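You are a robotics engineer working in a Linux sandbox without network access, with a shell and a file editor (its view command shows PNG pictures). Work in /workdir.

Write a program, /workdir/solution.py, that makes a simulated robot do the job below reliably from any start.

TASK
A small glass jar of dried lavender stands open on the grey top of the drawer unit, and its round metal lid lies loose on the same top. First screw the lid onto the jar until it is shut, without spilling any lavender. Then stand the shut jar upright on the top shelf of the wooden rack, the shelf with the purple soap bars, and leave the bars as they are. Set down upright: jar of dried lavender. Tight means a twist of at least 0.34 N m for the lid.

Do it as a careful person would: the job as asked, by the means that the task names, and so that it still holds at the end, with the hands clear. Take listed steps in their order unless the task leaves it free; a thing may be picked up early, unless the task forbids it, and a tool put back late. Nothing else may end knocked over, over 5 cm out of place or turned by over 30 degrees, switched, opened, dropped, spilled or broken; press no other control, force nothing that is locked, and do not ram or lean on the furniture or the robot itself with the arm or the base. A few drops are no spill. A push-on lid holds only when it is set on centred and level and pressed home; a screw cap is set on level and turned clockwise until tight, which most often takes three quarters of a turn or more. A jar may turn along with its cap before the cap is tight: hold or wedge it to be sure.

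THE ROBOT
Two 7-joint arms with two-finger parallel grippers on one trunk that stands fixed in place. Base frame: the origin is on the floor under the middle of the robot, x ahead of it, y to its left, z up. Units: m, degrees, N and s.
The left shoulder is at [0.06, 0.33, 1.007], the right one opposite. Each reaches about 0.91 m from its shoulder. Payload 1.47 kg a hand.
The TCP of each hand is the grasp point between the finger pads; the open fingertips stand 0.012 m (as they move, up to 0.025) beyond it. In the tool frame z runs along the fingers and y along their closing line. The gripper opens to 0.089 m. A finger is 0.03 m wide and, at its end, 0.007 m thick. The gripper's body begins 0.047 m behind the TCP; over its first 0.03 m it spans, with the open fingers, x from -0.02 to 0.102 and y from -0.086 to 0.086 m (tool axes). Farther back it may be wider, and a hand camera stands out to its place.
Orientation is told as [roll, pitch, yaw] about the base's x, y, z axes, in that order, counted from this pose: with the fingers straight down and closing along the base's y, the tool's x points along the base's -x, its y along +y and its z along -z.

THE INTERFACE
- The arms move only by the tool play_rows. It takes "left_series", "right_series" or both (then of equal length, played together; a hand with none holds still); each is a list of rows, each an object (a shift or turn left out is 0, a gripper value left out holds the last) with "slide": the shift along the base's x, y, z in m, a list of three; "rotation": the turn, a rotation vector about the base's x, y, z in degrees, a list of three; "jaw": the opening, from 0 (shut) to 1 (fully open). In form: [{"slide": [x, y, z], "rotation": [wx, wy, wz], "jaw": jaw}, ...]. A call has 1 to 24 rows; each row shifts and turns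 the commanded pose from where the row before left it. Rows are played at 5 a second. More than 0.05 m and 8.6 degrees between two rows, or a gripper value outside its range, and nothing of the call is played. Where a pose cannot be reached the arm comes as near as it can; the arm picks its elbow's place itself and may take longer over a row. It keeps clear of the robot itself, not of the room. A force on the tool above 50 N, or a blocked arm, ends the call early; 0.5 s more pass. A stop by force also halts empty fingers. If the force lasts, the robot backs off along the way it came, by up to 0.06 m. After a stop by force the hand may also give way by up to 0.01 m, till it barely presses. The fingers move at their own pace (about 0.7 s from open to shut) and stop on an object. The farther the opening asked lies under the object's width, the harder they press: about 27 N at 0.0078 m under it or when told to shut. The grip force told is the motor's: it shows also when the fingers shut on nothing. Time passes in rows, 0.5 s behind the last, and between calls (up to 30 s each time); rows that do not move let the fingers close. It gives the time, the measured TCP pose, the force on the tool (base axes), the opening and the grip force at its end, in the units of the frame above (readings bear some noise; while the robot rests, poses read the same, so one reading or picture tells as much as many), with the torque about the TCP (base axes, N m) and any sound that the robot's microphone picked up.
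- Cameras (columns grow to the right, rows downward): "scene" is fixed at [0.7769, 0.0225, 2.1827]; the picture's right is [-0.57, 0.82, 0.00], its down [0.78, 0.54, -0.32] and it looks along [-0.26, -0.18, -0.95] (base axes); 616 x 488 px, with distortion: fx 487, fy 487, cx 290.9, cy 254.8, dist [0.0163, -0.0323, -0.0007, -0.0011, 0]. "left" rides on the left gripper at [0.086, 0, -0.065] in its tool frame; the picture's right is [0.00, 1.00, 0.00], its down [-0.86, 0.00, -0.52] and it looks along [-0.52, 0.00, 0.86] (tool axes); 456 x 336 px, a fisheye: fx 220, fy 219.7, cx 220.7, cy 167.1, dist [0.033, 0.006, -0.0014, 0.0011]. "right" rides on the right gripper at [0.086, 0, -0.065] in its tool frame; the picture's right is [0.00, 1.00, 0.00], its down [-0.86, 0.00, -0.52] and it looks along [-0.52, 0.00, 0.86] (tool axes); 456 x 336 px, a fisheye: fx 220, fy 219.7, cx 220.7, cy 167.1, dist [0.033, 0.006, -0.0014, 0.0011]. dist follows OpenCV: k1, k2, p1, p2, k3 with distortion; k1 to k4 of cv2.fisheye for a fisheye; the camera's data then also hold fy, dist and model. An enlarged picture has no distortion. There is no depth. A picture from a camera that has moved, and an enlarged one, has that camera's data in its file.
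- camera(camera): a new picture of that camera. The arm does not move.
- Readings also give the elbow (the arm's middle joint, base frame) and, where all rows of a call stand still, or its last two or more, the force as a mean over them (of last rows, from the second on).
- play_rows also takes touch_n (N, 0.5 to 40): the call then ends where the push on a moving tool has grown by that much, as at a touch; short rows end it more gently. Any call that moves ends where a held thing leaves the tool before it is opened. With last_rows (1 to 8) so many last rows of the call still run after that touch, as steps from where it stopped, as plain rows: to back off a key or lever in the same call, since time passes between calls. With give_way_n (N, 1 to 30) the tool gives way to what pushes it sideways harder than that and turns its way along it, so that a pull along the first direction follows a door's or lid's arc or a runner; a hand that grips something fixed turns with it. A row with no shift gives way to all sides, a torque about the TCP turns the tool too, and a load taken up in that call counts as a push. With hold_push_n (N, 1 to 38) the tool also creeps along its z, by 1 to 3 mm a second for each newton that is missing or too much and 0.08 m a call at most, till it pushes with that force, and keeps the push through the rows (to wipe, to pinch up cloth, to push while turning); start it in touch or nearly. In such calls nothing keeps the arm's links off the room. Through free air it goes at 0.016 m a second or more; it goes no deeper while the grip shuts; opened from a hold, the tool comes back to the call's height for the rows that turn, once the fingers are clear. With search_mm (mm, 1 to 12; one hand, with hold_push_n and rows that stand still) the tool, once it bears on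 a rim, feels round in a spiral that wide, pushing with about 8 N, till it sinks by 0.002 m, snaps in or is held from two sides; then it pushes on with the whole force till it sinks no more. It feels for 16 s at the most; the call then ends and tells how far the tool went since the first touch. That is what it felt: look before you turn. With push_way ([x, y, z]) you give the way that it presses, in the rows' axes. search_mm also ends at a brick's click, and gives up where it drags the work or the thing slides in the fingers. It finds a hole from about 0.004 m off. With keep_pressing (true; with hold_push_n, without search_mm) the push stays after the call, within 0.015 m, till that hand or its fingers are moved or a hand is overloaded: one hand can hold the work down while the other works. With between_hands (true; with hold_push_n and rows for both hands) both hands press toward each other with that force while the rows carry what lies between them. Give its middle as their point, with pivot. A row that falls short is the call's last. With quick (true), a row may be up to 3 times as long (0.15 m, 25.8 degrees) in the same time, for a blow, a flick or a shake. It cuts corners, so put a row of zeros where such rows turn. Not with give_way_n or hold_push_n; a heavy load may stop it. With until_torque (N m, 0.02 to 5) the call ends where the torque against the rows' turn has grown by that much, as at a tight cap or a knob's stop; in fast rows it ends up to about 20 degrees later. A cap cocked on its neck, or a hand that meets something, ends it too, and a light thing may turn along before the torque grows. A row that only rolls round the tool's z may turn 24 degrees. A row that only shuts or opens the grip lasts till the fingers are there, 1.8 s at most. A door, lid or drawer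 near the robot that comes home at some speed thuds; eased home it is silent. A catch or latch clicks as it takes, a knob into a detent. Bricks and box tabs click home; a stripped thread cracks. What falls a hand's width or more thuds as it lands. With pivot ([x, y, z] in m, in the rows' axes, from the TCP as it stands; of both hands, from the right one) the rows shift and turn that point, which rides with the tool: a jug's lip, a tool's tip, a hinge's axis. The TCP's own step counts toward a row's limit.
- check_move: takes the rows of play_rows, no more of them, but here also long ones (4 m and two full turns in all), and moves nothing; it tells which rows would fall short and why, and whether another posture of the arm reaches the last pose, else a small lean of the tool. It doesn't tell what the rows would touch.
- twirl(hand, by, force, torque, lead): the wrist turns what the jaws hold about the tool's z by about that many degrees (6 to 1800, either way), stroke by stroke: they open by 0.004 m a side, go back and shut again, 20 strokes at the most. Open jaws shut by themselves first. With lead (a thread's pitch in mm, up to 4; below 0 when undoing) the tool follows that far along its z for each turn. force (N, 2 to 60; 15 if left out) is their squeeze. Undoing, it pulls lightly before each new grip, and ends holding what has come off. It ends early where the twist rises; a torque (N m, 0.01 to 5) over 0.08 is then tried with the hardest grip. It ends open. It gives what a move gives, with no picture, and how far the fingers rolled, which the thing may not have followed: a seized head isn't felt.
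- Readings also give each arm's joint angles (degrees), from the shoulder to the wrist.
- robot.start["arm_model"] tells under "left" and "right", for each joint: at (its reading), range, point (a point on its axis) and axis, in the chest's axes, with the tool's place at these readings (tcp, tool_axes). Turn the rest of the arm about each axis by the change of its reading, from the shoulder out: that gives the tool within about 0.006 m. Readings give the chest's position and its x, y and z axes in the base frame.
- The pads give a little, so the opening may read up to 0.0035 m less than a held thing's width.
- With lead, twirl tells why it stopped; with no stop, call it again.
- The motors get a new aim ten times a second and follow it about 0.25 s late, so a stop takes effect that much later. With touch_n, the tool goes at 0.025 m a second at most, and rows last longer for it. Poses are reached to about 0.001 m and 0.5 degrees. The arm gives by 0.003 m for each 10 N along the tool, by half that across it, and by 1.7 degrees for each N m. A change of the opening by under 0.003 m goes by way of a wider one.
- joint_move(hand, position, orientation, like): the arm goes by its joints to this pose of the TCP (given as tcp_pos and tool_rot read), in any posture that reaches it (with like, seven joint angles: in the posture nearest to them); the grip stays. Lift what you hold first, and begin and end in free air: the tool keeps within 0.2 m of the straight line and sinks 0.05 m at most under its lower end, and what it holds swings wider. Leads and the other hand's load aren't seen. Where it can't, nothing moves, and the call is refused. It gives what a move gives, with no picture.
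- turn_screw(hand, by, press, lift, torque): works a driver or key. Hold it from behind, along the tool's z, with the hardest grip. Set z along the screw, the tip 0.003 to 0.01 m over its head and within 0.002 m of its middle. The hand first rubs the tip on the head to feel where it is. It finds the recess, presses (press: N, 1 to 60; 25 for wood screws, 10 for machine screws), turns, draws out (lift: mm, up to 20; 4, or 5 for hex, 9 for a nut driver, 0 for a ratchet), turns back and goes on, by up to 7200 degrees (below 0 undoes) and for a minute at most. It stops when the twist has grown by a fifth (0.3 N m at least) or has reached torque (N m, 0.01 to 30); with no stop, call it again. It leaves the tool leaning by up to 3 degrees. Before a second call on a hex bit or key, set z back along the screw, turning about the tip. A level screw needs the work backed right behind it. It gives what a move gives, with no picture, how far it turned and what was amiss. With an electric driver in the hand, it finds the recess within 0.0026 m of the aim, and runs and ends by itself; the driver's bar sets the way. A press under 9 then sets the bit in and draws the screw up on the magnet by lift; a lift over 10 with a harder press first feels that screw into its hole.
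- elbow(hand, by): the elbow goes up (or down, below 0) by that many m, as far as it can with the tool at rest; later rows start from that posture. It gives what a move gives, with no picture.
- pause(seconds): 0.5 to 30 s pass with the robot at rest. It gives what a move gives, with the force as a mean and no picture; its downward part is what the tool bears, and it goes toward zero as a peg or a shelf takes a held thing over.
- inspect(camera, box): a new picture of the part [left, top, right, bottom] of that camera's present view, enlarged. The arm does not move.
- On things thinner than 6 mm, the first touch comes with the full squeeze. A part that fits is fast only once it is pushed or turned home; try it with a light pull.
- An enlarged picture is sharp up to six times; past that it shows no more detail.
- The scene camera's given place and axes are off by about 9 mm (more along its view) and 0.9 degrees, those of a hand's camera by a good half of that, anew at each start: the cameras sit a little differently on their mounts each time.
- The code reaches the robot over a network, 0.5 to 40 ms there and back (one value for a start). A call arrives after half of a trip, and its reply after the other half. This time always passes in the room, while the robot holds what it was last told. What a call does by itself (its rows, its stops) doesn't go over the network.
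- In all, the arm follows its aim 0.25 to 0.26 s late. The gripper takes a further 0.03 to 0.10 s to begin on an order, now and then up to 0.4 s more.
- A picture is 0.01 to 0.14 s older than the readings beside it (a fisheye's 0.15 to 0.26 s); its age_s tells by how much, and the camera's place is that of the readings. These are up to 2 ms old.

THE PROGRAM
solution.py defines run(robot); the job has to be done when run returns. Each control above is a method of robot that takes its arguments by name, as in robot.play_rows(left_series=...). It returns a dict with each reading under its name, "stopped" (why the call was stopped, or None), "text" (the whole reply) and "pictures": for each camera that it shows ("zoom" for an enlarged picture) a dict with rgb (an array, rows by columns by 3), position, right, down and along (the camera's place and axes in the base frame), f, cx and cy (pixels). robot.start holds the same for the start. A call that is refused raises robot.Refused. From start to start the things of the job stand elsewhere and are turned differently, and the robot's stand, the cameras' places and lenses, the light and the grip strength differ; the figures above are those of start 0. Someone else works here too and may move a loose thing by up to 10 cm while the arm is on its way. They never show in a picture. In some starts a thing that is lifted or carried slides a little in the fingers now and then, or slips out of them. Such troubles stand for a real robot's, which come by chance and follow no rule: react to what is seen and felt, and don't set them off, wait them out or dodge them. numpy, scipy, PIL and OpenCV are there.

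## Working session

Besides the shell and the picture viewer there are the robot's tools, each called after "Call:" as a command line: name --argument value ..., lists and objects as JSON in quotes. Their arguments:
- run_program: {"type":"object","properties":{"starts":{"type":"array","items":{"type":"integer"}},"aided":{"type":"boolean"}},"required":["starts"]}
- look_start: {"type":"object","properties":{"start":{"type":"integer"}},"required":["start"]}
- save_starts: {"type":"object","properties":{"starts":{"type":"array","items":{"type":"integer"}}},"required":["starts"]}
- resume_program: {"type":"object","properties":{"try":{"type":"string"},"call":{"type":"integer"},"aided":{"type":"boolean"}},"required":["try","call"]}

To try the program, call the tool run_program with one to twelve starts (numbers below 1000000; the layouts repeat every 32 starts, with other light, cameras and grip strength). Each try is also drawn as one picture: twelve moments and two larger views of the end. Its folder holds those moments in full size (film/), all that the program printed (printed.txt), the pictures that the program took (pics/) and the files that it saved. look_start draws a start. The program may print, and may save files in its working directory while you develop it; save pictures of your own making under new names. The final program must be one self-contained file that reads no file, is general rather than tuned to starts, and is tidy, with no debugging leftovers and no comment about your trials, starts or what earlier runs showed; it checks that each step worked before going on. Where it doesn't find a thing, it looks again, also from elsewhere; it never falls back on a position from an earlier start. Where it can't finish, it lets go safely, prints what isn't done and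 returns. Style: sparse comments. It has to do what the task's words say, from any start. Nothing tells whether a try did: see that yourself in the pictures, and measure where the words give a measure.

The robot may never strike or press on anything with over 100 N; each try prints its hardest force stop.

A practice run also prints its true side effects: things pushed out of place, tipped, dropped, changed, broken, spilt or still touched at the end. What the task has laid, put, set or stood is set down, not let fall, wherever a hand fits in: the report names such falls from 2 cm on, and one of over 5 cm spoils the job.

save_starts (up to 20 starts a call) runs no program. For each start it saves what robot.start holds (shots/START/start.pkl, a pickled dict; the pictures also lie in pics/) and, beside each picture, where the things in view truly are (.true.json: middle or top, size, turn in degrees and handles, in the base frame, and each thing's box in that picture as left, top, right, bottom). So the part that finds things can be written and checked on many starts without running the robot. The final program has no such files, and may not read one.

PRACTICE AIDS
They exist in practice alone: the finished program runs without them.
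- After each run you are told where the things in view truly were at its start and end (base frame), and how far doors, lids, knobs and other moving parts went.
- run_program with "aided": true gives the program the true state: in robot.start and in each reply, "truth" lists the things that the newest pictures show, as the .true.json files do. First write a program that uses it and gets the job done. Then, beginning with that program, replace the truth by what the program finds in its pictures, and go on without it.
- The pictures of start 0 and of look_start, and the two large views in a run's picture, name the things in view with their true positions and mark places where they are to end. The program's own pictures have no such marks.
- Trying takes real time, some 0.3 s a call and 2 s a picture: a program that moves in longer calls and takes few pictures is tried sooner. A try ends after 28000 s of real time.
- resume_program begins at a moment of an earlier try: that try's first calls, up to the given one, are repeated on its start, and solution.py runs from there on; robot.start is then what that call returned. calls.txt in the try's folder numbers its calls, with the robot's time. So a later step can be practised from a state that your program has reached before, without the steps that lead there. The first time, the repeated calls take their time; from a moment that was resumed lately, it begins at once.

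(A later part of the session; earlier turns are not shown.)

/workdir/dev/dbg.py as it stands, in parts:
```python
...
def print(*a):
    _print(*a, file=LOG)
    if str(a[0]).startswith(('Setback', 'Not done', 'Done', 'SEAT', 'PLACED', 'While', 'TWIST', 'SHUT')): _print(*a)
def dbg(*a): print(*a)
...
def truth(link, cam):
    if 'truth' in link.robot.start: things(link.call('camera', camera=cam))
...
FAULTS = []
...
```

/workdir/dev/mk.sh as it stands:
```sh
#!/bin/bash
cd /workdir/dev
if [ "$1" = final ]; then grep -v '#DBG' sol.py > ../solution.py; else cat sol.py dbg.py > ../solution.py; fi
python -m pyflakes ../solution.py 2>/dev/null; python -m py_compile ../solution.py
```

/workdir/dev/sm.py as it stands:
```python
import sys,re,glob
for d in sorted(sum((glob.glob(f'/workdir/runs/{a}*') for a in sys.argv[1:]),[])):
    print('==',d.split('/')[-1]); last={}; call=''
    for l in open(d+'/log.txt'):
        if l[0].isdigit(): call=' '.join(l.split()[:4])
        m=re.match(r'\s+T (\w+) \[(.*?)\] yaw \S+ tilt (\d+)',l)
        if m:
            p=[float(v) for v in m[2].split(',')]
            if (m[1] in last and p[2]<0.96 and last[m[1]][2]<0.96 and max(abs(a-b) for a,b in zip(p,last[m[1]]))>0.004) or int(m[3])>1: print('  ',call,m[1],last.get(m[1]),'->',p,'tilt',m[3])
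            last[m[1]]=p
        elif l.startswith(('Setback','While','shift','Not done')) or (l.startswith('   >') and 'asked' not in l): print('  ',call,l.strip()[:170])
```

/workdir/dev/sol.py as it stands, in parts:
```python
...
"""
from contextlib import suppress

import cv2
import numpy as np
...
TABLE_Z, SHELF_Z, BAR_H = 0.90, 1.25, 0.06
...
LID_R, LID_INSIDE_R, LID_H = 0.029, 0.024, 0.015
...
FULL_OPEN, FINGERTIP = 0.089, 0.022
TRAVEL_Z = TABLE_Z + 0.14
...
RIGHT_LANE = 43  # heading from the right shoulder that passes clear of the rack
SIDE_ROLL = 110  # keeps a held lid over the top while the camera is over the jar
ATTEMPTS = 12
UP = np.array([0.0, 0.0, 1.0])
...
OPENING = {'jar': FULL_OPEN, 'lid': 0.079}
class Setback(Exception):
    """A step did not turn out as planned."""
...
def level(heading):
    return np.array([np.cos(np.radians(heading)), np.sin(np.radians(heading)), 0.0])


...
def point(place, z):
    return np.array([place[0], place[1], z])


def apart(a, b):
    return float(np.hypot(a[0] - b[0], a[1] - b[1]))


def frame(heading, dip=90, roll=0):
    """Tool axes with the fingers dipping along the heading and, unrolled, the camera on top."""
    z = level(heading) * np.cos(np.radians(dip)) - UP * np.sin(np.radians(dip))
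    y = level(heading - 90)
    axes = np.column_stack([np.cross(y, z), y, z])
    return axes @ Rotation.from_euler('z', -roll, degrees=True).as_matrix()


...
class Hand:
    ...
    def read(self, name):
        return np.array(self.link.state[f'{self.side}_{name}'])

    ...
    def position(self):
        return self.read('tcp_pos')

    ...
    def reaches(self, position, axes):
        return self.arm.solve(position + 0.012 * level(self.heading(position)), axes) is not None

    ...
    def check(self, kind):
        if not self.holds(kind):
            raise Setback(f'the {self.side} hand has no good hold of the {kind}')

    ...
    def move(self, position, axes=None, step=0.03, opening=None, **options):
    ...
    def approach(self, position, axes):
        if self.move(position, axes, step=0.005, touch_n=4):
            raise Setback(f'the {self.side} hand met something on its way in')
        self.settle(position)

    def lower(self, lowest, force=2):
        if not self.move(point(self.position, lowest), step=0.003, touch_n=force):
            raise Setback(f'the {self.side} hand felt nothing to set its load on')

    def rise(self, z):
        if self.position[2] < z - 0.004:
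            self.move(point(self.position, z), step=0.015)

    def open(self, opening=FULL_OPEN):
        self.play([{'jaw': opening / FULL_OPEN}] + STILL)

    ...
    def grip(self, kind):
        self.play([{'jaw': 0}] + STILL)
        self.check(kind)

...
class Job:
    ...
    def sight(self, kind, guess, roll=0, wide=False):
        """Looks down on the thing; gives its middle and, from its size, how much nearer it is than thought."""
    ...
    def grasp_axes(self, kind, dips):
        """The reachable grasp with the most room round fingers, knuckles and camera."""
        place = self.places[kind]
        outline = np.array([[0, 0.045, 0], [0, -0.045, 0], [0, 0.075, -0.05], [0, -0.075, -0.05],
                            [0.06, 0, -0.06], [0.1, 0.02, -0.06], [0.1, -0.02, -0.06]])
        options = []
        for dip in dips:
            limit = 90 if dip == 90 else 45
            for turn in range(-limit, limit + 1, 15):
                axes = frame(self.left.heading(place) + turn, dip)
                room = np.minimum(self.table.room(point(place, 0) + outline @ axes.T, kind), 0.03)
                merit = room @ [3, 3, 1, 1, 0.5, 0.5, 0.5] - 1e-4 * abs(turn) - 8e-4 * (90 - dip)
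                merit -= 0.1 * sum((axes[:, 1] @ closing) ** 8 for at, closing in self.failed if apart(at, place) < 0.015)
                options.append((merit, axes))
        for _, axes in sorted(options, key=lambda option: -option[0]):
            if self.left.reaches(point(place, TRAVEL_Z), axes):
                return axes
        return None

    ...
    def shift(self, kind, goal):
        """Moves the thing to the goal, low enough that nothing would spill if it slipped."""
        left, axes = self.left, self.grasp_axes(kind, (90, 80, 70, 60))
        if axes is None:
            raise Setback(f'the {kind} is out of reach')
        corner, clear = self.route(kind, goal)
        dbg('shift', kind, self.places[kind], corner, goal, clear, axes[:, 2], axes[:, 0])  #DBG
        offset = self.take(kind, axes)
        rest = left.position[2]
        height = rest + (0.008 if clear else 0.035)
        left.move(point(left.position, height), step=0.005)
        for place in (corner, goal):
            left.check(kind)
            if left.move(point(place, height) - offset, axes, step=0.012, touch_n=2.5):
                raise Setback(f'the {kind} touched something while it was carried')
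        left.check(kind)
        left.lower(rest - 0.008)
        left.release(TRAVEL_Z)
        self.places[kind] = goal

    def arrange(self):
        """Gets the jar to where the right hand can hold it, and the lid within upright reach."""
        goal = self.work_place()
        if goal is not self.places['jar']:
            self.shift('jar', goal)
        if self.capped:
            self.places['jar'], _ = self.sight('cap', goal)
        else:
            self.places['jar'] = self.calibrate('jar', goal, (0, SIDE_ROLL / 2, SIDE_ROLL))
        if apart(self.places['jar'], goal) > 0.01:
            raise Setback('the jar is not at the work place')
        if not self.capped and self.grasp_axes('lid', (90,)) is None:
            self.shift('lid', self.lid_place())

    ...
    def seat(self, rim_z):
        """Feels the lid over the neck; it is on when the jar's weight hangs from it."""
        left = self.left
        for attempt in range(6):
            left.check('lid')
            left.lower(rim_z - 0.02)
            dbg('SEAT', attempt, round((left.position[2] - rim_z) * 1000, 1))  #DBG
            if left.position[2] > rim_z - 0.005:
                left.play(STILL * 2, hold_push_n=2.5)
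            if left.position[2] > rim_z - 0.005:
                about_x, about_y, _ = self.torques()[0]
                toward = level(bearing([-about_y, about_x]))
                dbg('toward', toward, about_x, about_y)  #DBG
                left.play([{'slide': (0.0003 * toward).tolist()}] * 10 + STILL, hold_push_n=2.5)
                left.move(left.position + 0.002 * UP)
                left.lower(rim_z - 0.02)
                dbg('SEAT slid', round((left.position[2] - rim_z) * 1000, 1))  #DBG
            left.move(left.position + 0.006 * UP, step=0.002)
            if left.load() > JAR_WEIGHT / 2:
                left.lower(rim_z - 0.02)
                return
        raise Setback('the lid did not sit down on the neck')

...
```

```bash
cd /workdir/dev; python sm.py 032
```

```text
== 032_start321
   24 p l 26.4 shift jar [0.6612 0.1333] [0.445 0.24 ] [0.445 0.24 ] True [ 0. -0. -1.] [ 0.9504 -0.3111  0.    ]
   38 p l 58.7 jar [0.66, 0.133, 0.946] -> [0.445, 0.24, 0.946] tilt 0
== 032_start322
   24 p l 27.5 shift jar [0.6825 0.0879] [0.6468 0.144 ] [0.451 0.24 ] True [ 0.1589  0.0699 -0.9848] [0.9014 0.3967 0.1736]
   32 p l 43.1 Setback: the jar touched something while it was carried.
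   41 p l 58.4 jar [0.682, 0.088, 0.946] -> [0.668, 0.11, 0.946] tilt 0
   51 p l 68.3 shift jar [0.6687 0.1096] [0.6198 0.1548] [0.451 0.24 ] True [ 0.  0. -1.] [0.9845 0.1752 0.    ]
   65 p l 101.3 jar [0.668, 0.11, 0.946] -> [0.45, 0.24, 0.946] tilt 0
   103 p l 151.0 jar [0.45, 0.24, 0.946] -> [0.452, 0.236, 0.947] tilt 0
   189 j r 276.2 jar [0.452, 0.236, 1.043] -> [0.548, -0.239, 1.333] tilt 11
   189 j r 276.2 lid [0.452, 0.236, 1.086] -> [0.54, -0.24, 1.375] tilt 11
== 032_start329
```

```bash
cd /workdir/runs; python - <<'E'
for s in ('321','322','329'):
    L=[l.split() for l in open(f'031_start{s}/calls.txt')]
    print(s, ' '.join(f"{l[0]}:{l[3][:2]}" + (f"@{float(l[1]):.0f}" if int(l[0])%10==0 else '') for l in L))
E
sed -n 28,45p 032_start322/log.txt | cut -c1-220; grep -n -B6 -A12 "Setback" 032_start322/log.txt | cut -c1-220 | head -30
```

```text
321 1:jo 2:jo 3:ca 4:pl 5:ca 6:pl 7:ca 8:in 9:pl 10:ca@12 11:in 12:pl 13:ca 14:in 15:pl 16:ca 17:in 18:pl 19:ca 20:pl@22 21:ca 22:in 23:pl 24:pl 25:ca 26:pl 27:pl 28:pl 29:pl 30:pl@38 31:pl 32:pl 33:pl 34:pl 35:pl 36:pl 37:pl 38:pl 39:pl 40:ca@54 41:pl 42:ca 43:pl 44:ca 45:in 46:pl 47:ca 48:pl 49:ca 50:in@63 51:pl 52:pl 53:ca 54:pl 55:pl 56:pl 57:pl 58:pl 59:pl 60:pl@82 61:pl 62:pl 63:pl 64:pl 65:pl 66:pl 67:ca 68:pl 69:ca 70:pl@98 71:ca 72:in 73:pl 74:ca 75:pl 76:ca 77:in 78:pl 79:pl 80:ca@106 81:pl 82:pl 83:pl 84:pl 85:pl 86:pl 87:pl 88:pl 89:pl 90:pl@131 91:pl 92:pl 93:ca 94:in 95:pl 96:ca 97:in 98:pl 99:ca 100:in@140 101:pl 102:ca 103:in 104:pl 105:pl 106:pl 107:pl 108:pl 109:pl 110:pl@161 111:ca 112:in 113:pl 114:pl 115:pl 116:pl 117:pl 118:pa 119:pa 120:pa@171 121:pa 122:pl 123:pl 124:pl 125:pl 126:pa 127:pl 128:pl 129:jo 130:jo@189 131:jo 132:jo 133:jo 134:jo 135:jo 136:jo 137:jo 138:pl 139:pl 140:pl@203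 141:pl 142:pl 143:pl 144:pl 145:pl 146:pl 147:pl 148:pl 149:pl 150:pl@224 151:pl 152:pl 153:pl 154:pl 155:pl 156:pl 157:pl 158:pa 159:pa 160:pa@242 161:pa 162:pl 163:pa 164:pa 165:pa 166:pa 167:pl 168:pa 169:pa 170:pa@252 171:pa 172:pl 173:pa 174:pa 175:pa 176:pa 177:pl 178:pa 179:pa 180:pa@262 181:pa 182:pl 183:pl 184:pl 185:pl 186:jo 187:jo 188:jo 189:pl 190:ca@277 191:in 192:pl 193:ca 194:jo 195:jo 196:jo 197:pl 198:pl 199:pl 200:pl@290 201:pl 202:pl 203:pl 204:pl 205:pl 206:pl 207:jo 208:jo 209:jo 210:jo@308 211:jo 212:pl 213:pl 214:ca 215:ca 216:ca 217:pl 218:ca 219:pl 220:ca@320 221:in 222:pl 223:ca 224:pl 225:ca 226:in 227:pl 228:ca 229:pl 230:jo@332 231:jo 232:jo 233:jo 234:jo 235:jo 236:pl 237:pl 238:pl 239:pl 240:pl@348 241:pl 242:pl 243:jo 244:jo 245:jo 246:jo 247:jo 248:pl 249:pl 250:ca@362 251:ca 252:ca 253:pl 254:ca 255:pl 256:ca 257:in 258:pl 259:ca 260:pl@369 261:ca 262:in 263:pl 264:ca 265:pl 266:jo 267:jo 268:jo 269:jo 270:jo@382 271:pl 272:pl 273:pl 274:pl 275:pl 276:pl 277:jo 278:jo 279:jo 280:jo@400 281:jo 282:jo 283:jo 284:jo 285:pl 286:pl 287:pl 288:pl 289:ca
322 1:jo 2:jo 3:ca 4:pl 5:ca 6:pl 7:ca 8:in 9:pl 10:ca@13 11:in 12:pl 13:ca 14:in 15:pl 16:ca 17:in 18:pl 19:ca 20:pl@22 21:ca 22:in 23:pl 24:pl 25:ca 26:pl 27:pl 28:pl 29:pl 30:pl@39 31:pl 32:pl 33:pl 34:pl 35:pl 36:pl 37:pl 38:pl 39:pl 40:pl@61 41:pl 42:ca 43:pl 44:ca 45:pl 46:ca 47:in 48:pl 49:pl 50:ca@72 51:pl 52:ca 53:in 54:pl 55:pl 56:ca 57:pl 58:pl 59:pl 60:pl@88 61:pl 62:pl 63:pl 64:pl 65:pl 66:pl 67:pl 68:pl 69:pl 70:ca@103 71:in 72:pl 73:ca 74:in 75:pl 76:ca 77:in 78:pl 79:ca 80:in@112 81:pl 82:pl 83:pl 84:pl 85:pl 86:pl 87:pl 88:ca 89:in 90:pl@131 91:pl 92:pl 93:pl 94:pl 95:pa 96:pl 97:pl 98:jo 99:jo 100:jo@148 101:jo 102:jo 103:jo 104:jo 105:jo 106:jo 107:pl 108:pl 109:pl 110:pl@163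 111:pl 112:pl 113:pl 114:pl 115:pl 116:pl 117:pl 118:pl 119:pl 120:pl@185 121:pl 122:pl 123:pl 124:pl 125:pl 126:pa 127:pa 128:pa 129:pa 130:pl@202 131:pa 132:pa 133:pa 134:pa 135:pl 136:pa 137:pa 138:pa 139:pa 140:pl@213 141:pa 142:pa 143:pa 144:pa 145:pl 146:pl 147:pl 148:pl 149:jo 150:jo@227 151:jo 152:pl 153:ca 154:in 155:pl 156:ca 157:jo 158:jo 159:jo 160:pl@239 161:pl 162:pl 163:pl 164:pl 165:pl 166:pl 167:pl 168:pl 169:pl 170:jo@261 171:jo 172:jo 173:jo 174:jo 175:pl 176:pl 177:ca 178:ca 179:ca 180:pl@275 181:ca 182:pl 183:ca 184:in 185:pl 186:ca 187:pl 188:ca 189:in 190:pl@282 191:ca 192:pl 193:jo 194:jo 195:jo 196:jo 197:jo 198:jo 199:pl 200:pl@299 201:pl 202:pl 203:pl 204:pl 205:pl 206:pl 207:jo 208:jo 209:jo 210:jo@312 211:jo 212:pl 213:pl 214:ca 215:ca 216:ca 217:pl 218:ca 219:pl 220:ca@325 221:in 222:pl 223:ca 224:pl 225:pl 226:pl 227:pl 228:pl 229:pl 230:pl@340 231:pl 232:pl 233:pl 234:pl 235:ca 236:in 237:pl 238:ca 239:pl 240:jo@355 241:jo 242:jo 243:jo 244:jo 245:jo 246:pl 247:pl 248:pl 249:pl 250:pl@371 251:jo 252:jo 253:jo 254:jo 255:jo 256:jo 257:jo 258:jo 259:pl 260:pl@386 261:pl 262:pl 263:ca
329 1:jo 2:jo 3:ca 4:pl 5:ca 6:pl 7:ca 8:in 9:pl 10:ca@12 11:in 12:pl 13:ca 14:in 15:pl 16:ca 17:in 18:pl 19:ca 20:pl@22 21:ca 22:in 23:pl 24:pl 25:ca 26:pl 27:ca 28:in 29:pl 30:ca@32 31:in 32:pl 33:ca 34:in 35:pl 36:ca 37:in 38:pl 39:pl 40:pl@42 41:pl 42:pl 43:pl 44:pl 45:pl 46:pl 47:ca 48:in 49:pl 50:pl@60 51:pl 52:pl 53:pl 54:pa 55:pl 56:pl 57:pa 58:pl 59:pl 60:pa@74 61:pl 62:pl 63:pa 64:pl 65:pl 66:pa 67:pl 68:pl 69:pa 70:pl@88 71:pa 72:pl 73:pl 74:pl 75:pl 76:pl 77:pl 78:pl 79:pl 80:ca@111 81:pl 82:ca 83:pl 84:ca 85:in 86:pl 87:ca 88:pl 89:ca 90:in@121 91:pl 92:pl 93:ca 94:pl 95:ca 96:in 97:pl 98:ca 99:in 100:pl@132 101:ca 102:in 103:pl 104:ca 105:in 106:pl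 107:pl 108:pl 109:pl 110:pl@148 111:pl 112:ca 113:in 114:pl 115:pl 116:pl 117:pl 118:pl 119:pa 120:pl@162 121:pl 122:jo 123:jo 124:jo 125:jo 126:jo 127:jo 128:jo 129:jo 130:pl@178 131:pl 132:pl 133:pl 134:pl 135:pl 136:pl 137:pl 138:pl 139:pl 140:pl@203 141:pl 142:pl 143:pl 144:pl 145:pl 146:pl 147:pl 148:pa 149:pa 150:pa@220 151:pa 152:pl 153:pa 154:pa 155:pa 156:pa 157:pl 158:pa 159:pa 160:pa@230 161:pa 162:pl 163:pa 164:pa 165:pa 166:pa 167:pl 168:pa 169:pa 170:pa@240 171:pa 172:pl 173:pa 174:pa 175:pa 176:pa 177:pl 178:pl 179:pl 180:pl@253 181:jo 182:jo 183:pl 184:ca 185:in 186:pl 187:ca 188:jo 189:jo 190:jo@266 191:pl 192:pl 193:pl 194:pl 195:pl 196:jo 197:jo 198:jo 199:jo 200:jo@282 201:jo 202:jo 203:jo 204:pl 205:pl 206:pl 207:pl 208:ca
      T lid [0.57, 0.084, 0.907] yaw -90.0 tilt 0 [0.9, 0.915]
   hollow 0.013
calibrate [570.3193  84.0094   0.5989  -1.9593] [-0.0281 -0.1658  0.0981 -0.1379 -0.07    0.3036]
   spot_jar [0.686 0.096] 0.997
18 p l 20.9 [0.6331, 0.1115, 1.1302] [-0.1, 20.1, 159.4] [11 12 11 83 -3 66  2] w 0.0886 0.0 [0.44, 0.07, 0.27] [-0.02, -0.01, 0.02]
   spot_jar [0.6765 0.0908] 1.0
20 p l 22.7 [0.6097, 0.1169, 1.0445] [0.1, 0.4, 159.0] [13 23 11 74 -4 83  3] w 0.0886 0.1 [-0.02, -0.11, -0.19] [0.0, 0.0, -0.02]
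   spot_jar [0.6825 0.0834] 1.0
   fit jar [0.6837 0.0883] [0.6825 0.0879] 0.023 0.95
      T jar [0.682, 0.088, 0.946] yaw 126.0 tilt 0 [0.9, 0.993]
      T lid [0.57, 0.084, 0.907] yaw -90.0 tilt 0 [0.9, 0.915]
23 p l 24.1 [0.6097, 0.117, 1.0697] [-0.1, -0.2, 158.5] [13 25 11 68 -5 88  2] w 0.0886 0.0 [-0.37, -0.05, 0.29] [0.0, 0.03, 0.0]
24 p l 27.5 [0.3602, 0.3292, 1.2112] [0.2, 0.4, -179.8] [  1 -27  -1 102   0 105   1] w 0.0886 0.1 [-0.59, 0.33, 0.25] [0.01, -0.01, -0.02]
   spot lid [0.576 0.088] 0.076
   spot_jar [0.688 0.096] 0.994
scene errors [array([-0.0057, -0.004 ]), array([-0.0038, -0.0067])]
edge 0.3979999999999999
shelf place [ 0.55  -0.239]
49-28 p l 37.1 [0.6822, 0.087, 0.9674] [-0.1, 10.1, -156.1] [ 16  36  12  70 -16  69  54] w 0.0886 0.0 [0.24, -0.24, 0.1] [0.0, 0.01, 0.01]
50-29 p l 38.3 [0.6827, 0.0884, 0.9701] [0.0, 10.1, -156.1] [ 16  36  12  69 -16  70  54] w 0.0886 0.0 [0.06, 0.01, -0.04] [0.03, -0.02, -0.01]
51-30 p l 39.8 [0.6826, 0.0885, 0.9701] [0.0, 10.1, -156.1] [ 16  36  12  69 -16  70  54] w 0.0661 26.0 [-0.08, 0.06, 0.27] [0.02, 0.01, 0.0]
52-31 p l 41.1 [0.6826, 0.0876, 0.9782] [0.0, 10.1, -156.1] [ 16  36  12  68 -15  71  54] w 0.0661 25.8 [0.01, 0.11, -1.62] [0.0, 0.02, 0.04]
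53-32 p l 43.1 [0.6688, 0.1102, 0.9788] [0.0, 10.1, -156.0] [ 14  30  12  76 -15  68  52] w 0.0667 0.1 [-0.8, -0.7, 0.4] [-0.01, 0.01, 0.0]
54-   > stopped in row 3 (left hand): the force on the tool changed by as much as was asked; the commanded pose now lies on the row's line, as far along as the tool got
55:Setback: the jar touched something while it was carried.
56-33 p l 44.4 [0.6687, 0.1103, 0.9788] [0.0, 10.1, -156.5] [ 14  30  12  77 -14  68  52] w 0.0784 0.0 [-0.17, -0.3, 0.23] [-0.01, -0.02, 0.0]
57-34 p l 46.4 [0.6691, 0.1103, 1.0387] [0.0, 10.1, -156.5] [ 15  30  12  66 -14  77  50] w 0.0784 0.0 [-0.11, 0.0, 0.14] [-0.04, 0.01, -0.02]
58-35 p l 47.7 [0.6691, 0.1103, 1.0387] [0.0, 10.1, -156.5] [ 15  30  12  66 -14  77  50] w 0.0884 0.1 [-0.14, 0.11, 0.23] [0.02, 0.0, 0.02]
59-36 p l 49.2 [0.6682, 0.1105, 1.071] [0.0, 10.1, -156.5] [ 16  32  12  59 -14  83  50] w 0.0884 0.0 [-0.3, 0.03, 0.53] [0.01, 0.01, 0.02]
60-37 p l 53.0 [0.362, 0.3299, 1.2085] [0.1, -0.2, -179.8] [  2 -27  -1 102   0 105   1] w 0.0884 0.1 [-0.32, 0.35, 0.13] [0.01, 0.02, 0.01]
61-   spot lid [0.57  0.084] 0.077
62-39 p l 56.7 [0.5162, 0.1066, 1.0542] [-0.2, 20.2, 154.4] [ 12 -10  13 120   3  50  -1] w 0.0884 0.0 [0.16, -0.52, 0.21] [0.02, 0.01, -0.03]
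63-   spot lid [0.568 0.084] 0.157
64-41 p l 58.4 [0.4974, 0.1151, 1.0352] [0.0, 0.3, 154.1] [ 12   1  14 104   0  74   0] w 0.0884 0.0 [-0.03, 0.14, 0.34] [0.0, -0.01, 0.02]
65-   spot lid [0.57  0.086] 0.146
66-   fit lid [0.57  0.086] [0.5699 0.084 ] 0.0286 0.98
67-      T jar [0.668, 0.11, 0.946] yaw 129.0 tilt 0 [0.9, 0.993]
```

View /workdir/runs/031_start321/film.png

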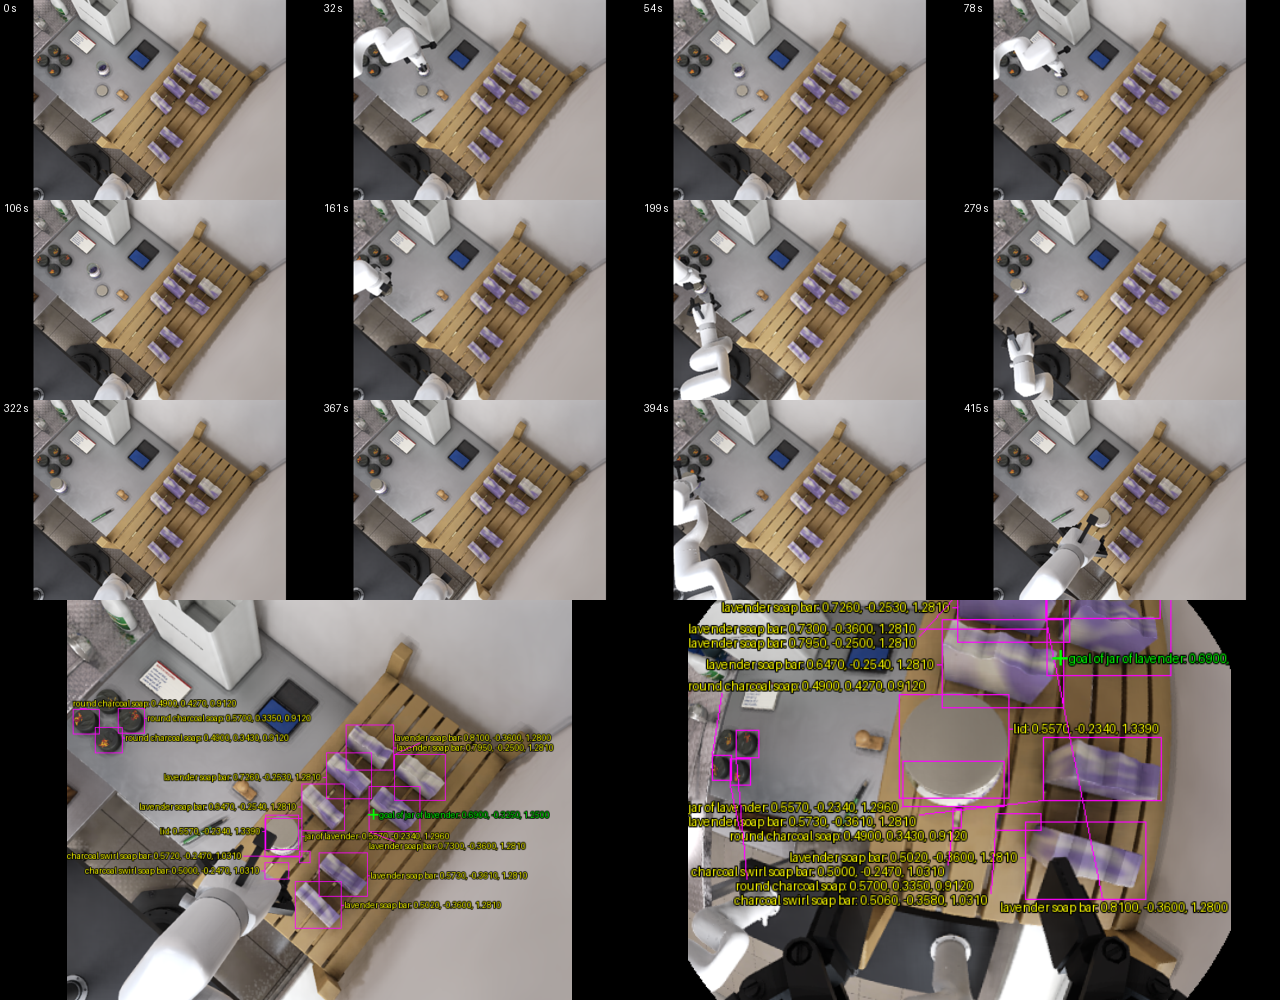

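```bash
cd /workdir; cat > solution.py <<'E'
import numpy as np
def show(r):
    print({k: r[k] for k in ('t','left_tcp_pos','left_tool_rot','left_grip_width','left_ft_force') if k in r})
    for t in r.get('truth') or []:
        if t['name'].startswith(('jar','lid')): print('  ', {k:t[k] for k in ('name','centre','yaw','tilt','foot_top_z')})
def run(robot):
    show(robot.start)
    show(robot.camera(camera='left'))
    show(robot.camera(camera='scene'))
    r = robot.pause(seconds=1); print(r['left_mean force'])
    r = robot.play_rows(left_series=[{'slide':[0,0,0.002]}]*3+[{},{}]); show(r); r=robot.pause(seconds=1); print(r['left_mean force'])
    show(robot.camera(camera='left'))
E
```

```text
(no output)
```

Call:
resume_program --try "031_start329" --call 55 --aided true

```text
start 329: the program ran to its end; ended at 72 s after 6 calls; force stops 0; side effects: lavender jar/cap is still touched; picture: runs/033_start329/film.png
truly, at the start (base frame, m): jar of lavender middle [0.451, 0.181, 0.946], turned 88.0 degrees; top shelf of the curing rack top [0.69, -0.325, 1.25], turned -90.0 degrees; lavender soap bar middle [0.502, -0.36, 1.281], turned -95.0 degrees; lavender soap bar middle [0.573, -0.361, 1.281], turned -90.0 degrees; charcoal swirl soap bar middle [0.506, -0.358, 1.031], turned -91.0 degrees; charcoal swirl soap bar middle [0.5, -0.247, 1.031], turned -92.0 degrees; charcoal swirl soap bar middle [0.58, -0.36, 1.031], turned -85.0 degrees; charcoal swirl soap bar middle [0.572, -0.247, 1.031], turned -84.0 degrees; lavender soap bar middle [0.647, -0.254, 1.281], turned -95.0 degrees; round charcoal soap middle [0.49, 0.336, 0.912], turned -20.0 degrees; round charcoal soap middle [0.49, 0.42, 0.912], turned -90.0 degrees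; charcoal swirl soap bar middle [0.649, -0.254, 1.031], turned -87.0 degrees; round charcoal soap middle [0.57, 0.328, 0.912], turned 120.0 degrees; lavender soap bar middle [0.73, -0.36, 1.281], turned -90.0 degrees; round charcoal soap middle [0.57, 0.412, 0.912], turned 50.0 degrees; lavender soap bar middle [0.726, -0.253, 1.281], turned -93.0 degrees
truly, at the end (base frame, m): jar of lavender middle [0.451, 0.181, 0.946], turned 88.0 degrees; top shelf of the curing rack top [0.69, -0.325, 1.25], turned -90.0 degrees; lid middle [0.452, 0.182, 1.007], turned -25.0 degrees; lavender soap bar middle [0.502, -0.36, 1.281], turned -95.0 degrees; round charcoal soap middle [0.49, 0.336, 0.912], turned -20.0 degrees; round charcoal soap middle [0.57, 0.328, 0.912], turned 120.0 degrees; pen middle [0.47, -0.03, 0.905], turned -20.0 degrees; lavender soap bar middle [0.573, -0.361, 1.281], turned -90.0 degrees; round charcoal soap middle [0.49, 0.42, 0.912], turned -90.0 degrees; charcoal swirl soap bar middle [0.506, -0.358, 1.031], turned -91.0 degrees; charcoal swirl soap bar middle [0.5, -0.247, 1.031], turned -92.0 degrees; round charcoal soap middle [0.57, 0.412, 0.912], turned 50.0 degrees; rubber stamp middle [0.62, -0.04, 0.939], turned -90.0 degrees; top base unit drawer middle [0.637, 0.17, 0.779], slid to 0.0 (shut 0.0, open 0.475); pad of batch records middle [0.71, 0.33, 0.904], turned -90.0 degrees; charcoal swirl soap bar middle [0.58, -0.36, 1.031], turned -85.0 degrees
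truly, parts that move: top base unit drawer slides from 0 (shut) to 475 (open) mm: 0 at the start, 0 to 0 on the way, 0 at the end; second base unit drawer slides from 0 (shut) to 475 (open) mm: 0 at the start, 0 to 0 on the way, 0 at the end
{'t': 67.2, 'left_tcp_pos': [0.4521, 0.1814, 1.0125], 'left_tool_rot': [-0.3, 0.0, -127.7], 'left_grip_width': 0.0567, 'left_ft_force': [0.8, -0.4, 0.3]}
   {'name': 'jar of lavender', 'centre': [0.451, 0.181, 0.946], 'yaw': 88.0, 'tilt': 0, 'foot_top_z': [0.9, 0.993]}
   {'name': 'lid', 'centre': [0.452, 0.182, 1.001], 'yaw': -25.0, 'tilt': 1, 'foot_top_z': [0.993, 1.009]}
{}
   {'name': 'jar of lavender', 'centre': [0.451, 0.181, 0.946], 'yaw': 88.0, 'tilt': 0, 'foot_top_z': [0.9, 0.993]}
   {'name': 'lid', 'centre': [0.452, 0.182, 1.001], 'yaw': -25.0, 'tilt': 1, 'foot_top_z': [0.993, 1.009]}
{}
   {'name': 'jar of lavender', 'centre': [0.451, 0.181, 0.946], 'yaw': 88.0, 'tilt': 0, 'foot_top_z': [0.9, 0.993]}
   {'name': 'lid', 'centre': [0.452, 0.182, 1.001], 'yaw': -25.0, 'tilt': 1, 'foot_top_z': [0.993, 1.009]}
[0.27, -0.19, 0.26]
{'t': 70.3, 'left_tcp_pos': [0.4517, 0.1816, 1.0179], 'left_tool_rot': [-0.3, 0.0, -127.6], 'left_grip_width': 0.0567, 'left_ft_force': [-0.2, -0.4, -0.9]}
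   {'name': 'jar of lavender', 'centre': [0.451, 0.181, 0.946], 'yaw': 88.0, 'tilt': 0, 'foot_top_z': [0.9, 0.993]}
   {'name': 'lid', 'centre': [0.452, 0.182, 1.007], 'yaw': -25.0, 'tilt': 1, 'foot_top_z': [0.999, 1.015]}
[-0.08, 0.04, -0.16]
{}
   {'name': 'jar of lavender', 'centre': [0.451, 0.181, 0.946], 'yaw': 88.0, 'tilt': 0, 'foot_top_z': [0.9, 0.993]}
   {'name': 'lid', 'centre': [0.452, 0.182, 1.007], 'yaw': -25.0, 'tilt': 1, 'foot_top_z': [0.999, 1.015]}
```

```bash
cd /workdir/dev; python - <<'E'
s=open('sol.py').read()
def rep(a,b):
    global s
    assert s.count(a)==1,(a,s.count(a))
    s=s.replace(a,b)

rep("""SIDE_ROLL = 110""","""STEEP, FLAT = 115, 25  # dips a quarter turn apart, to tip the lid over
SIDE_ROLL = 110""")

rep("""                merit -= 0.1 * sum((axes[:, 1] @ closing) ** 8 for at, closing in self.failed if apart(at, place) < 0.015)
                options.append((merit, axes))
""","""                options.append((merit - 0.1 * sum((axes[:, 1] @ closing) ** 8 for closing in failed), axes))
""")
rep("""        place = self.places[kind]
        outline =""","""        place = self.places[kind]
        failed = [closing for at, closing in self.failed if apart(at, place) < 0.015]
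        outline =""")

rep("""                raise Setback(f'the {kind} touched something while it was carried')""",
"""                raise Setback(f'the {kind} slipped or touched something while it was carried')""")

rep("""    def arrange(self):
        \"\"\"Gets the jar to where the right hand can hold it, and the lid within upright reach.\"\"\"
""","""    def turning_place(self):
        \"\"\"A place and a heading with room and reach for the left hand to lean both ways.\"\"\"
        options = []
        for x, y, turn in product(np.arange(0.07, 0.28, 0.02), np.arange(0.04, 0.24, 0.02), (-90, -75, -60, 60, 75)):
            place = np.array([self.table.edge + x, y])
            heading = self.left.heading(place) + turn
            hand, forearm = (place + np.outer(np.linspace(-back, 0.08, 12), level(heading)[:2]) for back in (0.09, 0.28))
            room = np.minimum(self.table.room(hand, 'lid'), 0.09)
            if room.min() > 0.04 and min(apart(part, self.places['jar']) for part in forearm) > 0.13:
                options.append((room.min() + room.mean() - 0.02 * apart(place, self.places['lid']), place, heading))
        for _, place, heading in sorted(options, key=lambda option: -option[0]):
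            if all(self.left.reaches(point(place, TABLE_Z + 0.05), frame(heading, dip)) for dip in (STEEP, 70, FLAT)):
                return place, heading
        raise Setback('there is no room to turn the lid over')

    def turn_lid_over(self):
        \"\"\"Tips the lid onto its edge, takes a new grip and tips it on.\"\"\"
        left, (place, heading) = self.left, self.turning_place()
        dbg('turning place', place, heading, left.heading(place))  #DBG
        if apart(place, self.places['lid']) > 0.005:
            self.shift('lid', place)
            place, _ = self.sight('lid', place)
        steep, flat = frame(heading, STEEP), frame(heading, FLAT)
        left.move(point(place, TRAVEL_Z), steep, opening=OPENING['lid'])
        for axes, side, height in ((steep, 1, LID_H / 2), (flat, -1, LID_R)):
            # The lid's middle in tool axes, such that the fingers just clear the top while it lies flat.
            held = [0.015 * side, 0, FINGERTIP] + axes.T @ (0.0045 * UP - 0.008 * level(heading))
            grasp = point(place, TABLE_Z + height) - steep @ held
            left.move(grasp + 0.02 * UP, steep)
            left.approach(grasp, steep)
            left.grip('lid')
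            truth(self.link, 'left')  #DBG
            left.rise(TABLE_Z + 0.06)
            left.move(left.position, flat)
            left.check('lid')
            truth(self.link, 'left')  #DBG
            left.lower(TABLE_Z + 0.008)
            place = left.position + flat @ held
            dbg('TIPPED', place)  #DBG
            left.open(0.072)
            truth(self.link, 'left')  #DBG
            left.rise(left.position[2] + 0.02)
        left.rise(TRAVEL_Z)
        left.move(left.position, frame(heading))
        self.places['lid'], _ = self.sight('lid', place[:2])

    def arrange(self):
        \"\"\"Gets the jar to where the right hand can hold it, and the lid top up and within upright reach.\"\"\"
""")
rep("""        if not self.capped and self.grasp_axes('lid', (90,)) is None:
""","""        if not self.capped and 'flip' in FAULTS: FAULTS.remove('flip'); self.turn_lid_over(); dbg('FLIPPED', self.inverted)  #DBG
        if not self.capped and self.inverted:
            self.turn_lid_over()
        if not self.capped and self.grasp_axes('lid', (90,)) is None:
""")
rep("from contextlib import suppress\n","from contextlib import suppress\nfrom itertools import product\n")

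rep("""        for attempt in range(6):
            left.check('lid')
            left.lower(rim_z - 0.02)
            dbg('SEAT', attempt, round((left.position[2] - rim_z) * 1000, 1))  #DBG
""","""        for attempt in range(6):
            left.check('lid')
            left.lower(rim_z - 0.02)
            dbg('SEAT', attempt, round((left.position[2] - rim_z) * 1000, 1))  #DBG
            if attempt:
                rim_z = min(rim_z, left.position[2])  # the lid may have ridden up in the fingers
""")
open('sol.py','w').write(s)
d=open('dbg.py').read()
d=d.replace("'TWIST', 'SHUT'","'TWIST', 'SHUT', 'FLIP', 'turning'")
open('dbg.py','w').write(d)
E
./mk.sh; echo "FAULTS += ['flip']" >> ../solution.py
```

```text
(no output)
```

Call:
run_program --starts '[326]' --aided true

```text
start 326: the program ran to its end; ended at 398 s after 274 calls; force stops 0; side effects: none; picture: runs/034_start326/film.png
truly, at the start (base frame, m): jar of lavender middle [0.728, 0.07, 0.946], turned -143.0 degrees; top shelf of the curing rack top [0.69, -0.325, 1.25], turned -90.0 degrees; lavender soap bar middle [0.502, -0.36, 1.281], turned -95.0 degrees; lavender soap bar middle [0.573, -0.361, 1.281], turned -90.0 degrees; charcoal swirl soap bar middle [0.506, -0.358, 1.031], turned -91.0 degrees; charcoal swirl soap bar middle [0.5, -0.247, 1.031], turned -92.0 degrees; charcoal swirl soap bar middle [0.58, -0.36, 1.031], turned -85.0 degrees; charcoal swirl soap bar middle [0.572, -0.247, 1.031], turned -84.0 degrees; lavender soap bar middle [0.647, -0.254, 1.281], turned -95.0 degrees; round charcoal soap middle [0.49, 0.363, 0.912], turned -20.0 degrees; round charcoal soap middle [0.49, 0.447, 0.912], turned -90.0 degrees; charcoal swirl soap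 bar middle [0.649, -0.254, 1.031], turned -87.0 degrees; round charcoal soap middle [0.57, 0.355, 0.912], turned 120.0 degrees; lavender soap bar middle [0.73, -0.36, 1.281], turned -90.0 degrees; lavender soap bar middle [0.726, -0.253, 1.281], turned -93.0 degrees; round charcoal soap middle [0.57, 0.439, 0.912], turned 50.0 degrees
truly, at the end (base frame, m): jar of lavender middle [0.555, -0.237, 1.296], turned 175.0 degrees; top shelf of the curing rack top [0.69, -0.325, 1.25], turned -90.0 degrees; lid middle [0.555, -0.237, 1.339], turned 33.0 degrees; lavender soap bar middle [0.502, -0.36, 1.281], turned -95.0 degrees; lavender soap bar middle [0.573, -0.361, 1.281], turned -90.0 degrees; lavender soap bar middle [0.647, -0.254, 1.281], turned -95.0 degrees; lavender soap bar middle [0.726, -0.253, 1.281], turned -93.0 degrees; lavender soap bar middle [0.73, -0.36, 1.281], turned -90.0 degrees; round charcoal soap middle [0.49, 0.363, 0.912], turned -20.0 degrees; lavender soap bar middle [0.795, -0.25, 1.281], turned -88.0 degrees; round charcoal soap middle [0.49, 0.447, 0.912], turned -90.0 degrees; charcoal swirl soap bar middle [0.5, -0.247, 1.031], turned -92.0 degrees; lavender soap bar middle [0.81, -0.36, 1.28], turned -90.0 degrees; round charcoal soap middle [0.57, 0.355, 0.912], turned 120.0 degrees; charcoal swirl soap bar middle [0.572, -0.247, 1.031], turned -84.0 degrees; charcoal swirl soap bar middle [0.506, -0.358, 1.031], turned -91.0 degrees
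truly, parts that move: top base unit drawer slides from 0 (shut) to 475 (open) mm: 0 at the start, 0 to 0 on the way, 0 at the end; second base unit drawer slides from 0 (shut) to 475 (open) mm: 0 at the start, 0 to 0 on the way, 0 at the end
turning place [0.564 0.16 ] 41.36066757485655 -18.639332425143454
Setback: the left hand has no good hold of the lid.
turning place [0.564 0.16 ] 41.36066757485655 -18.639332425143454
SEAT 0 -3.4
SEAT slid -11.6
TWIST 0.54 249
SHUT 0.7
PLACED 0.0055 59
Done: the lid is tight and the jar stands on the top shelf.
```

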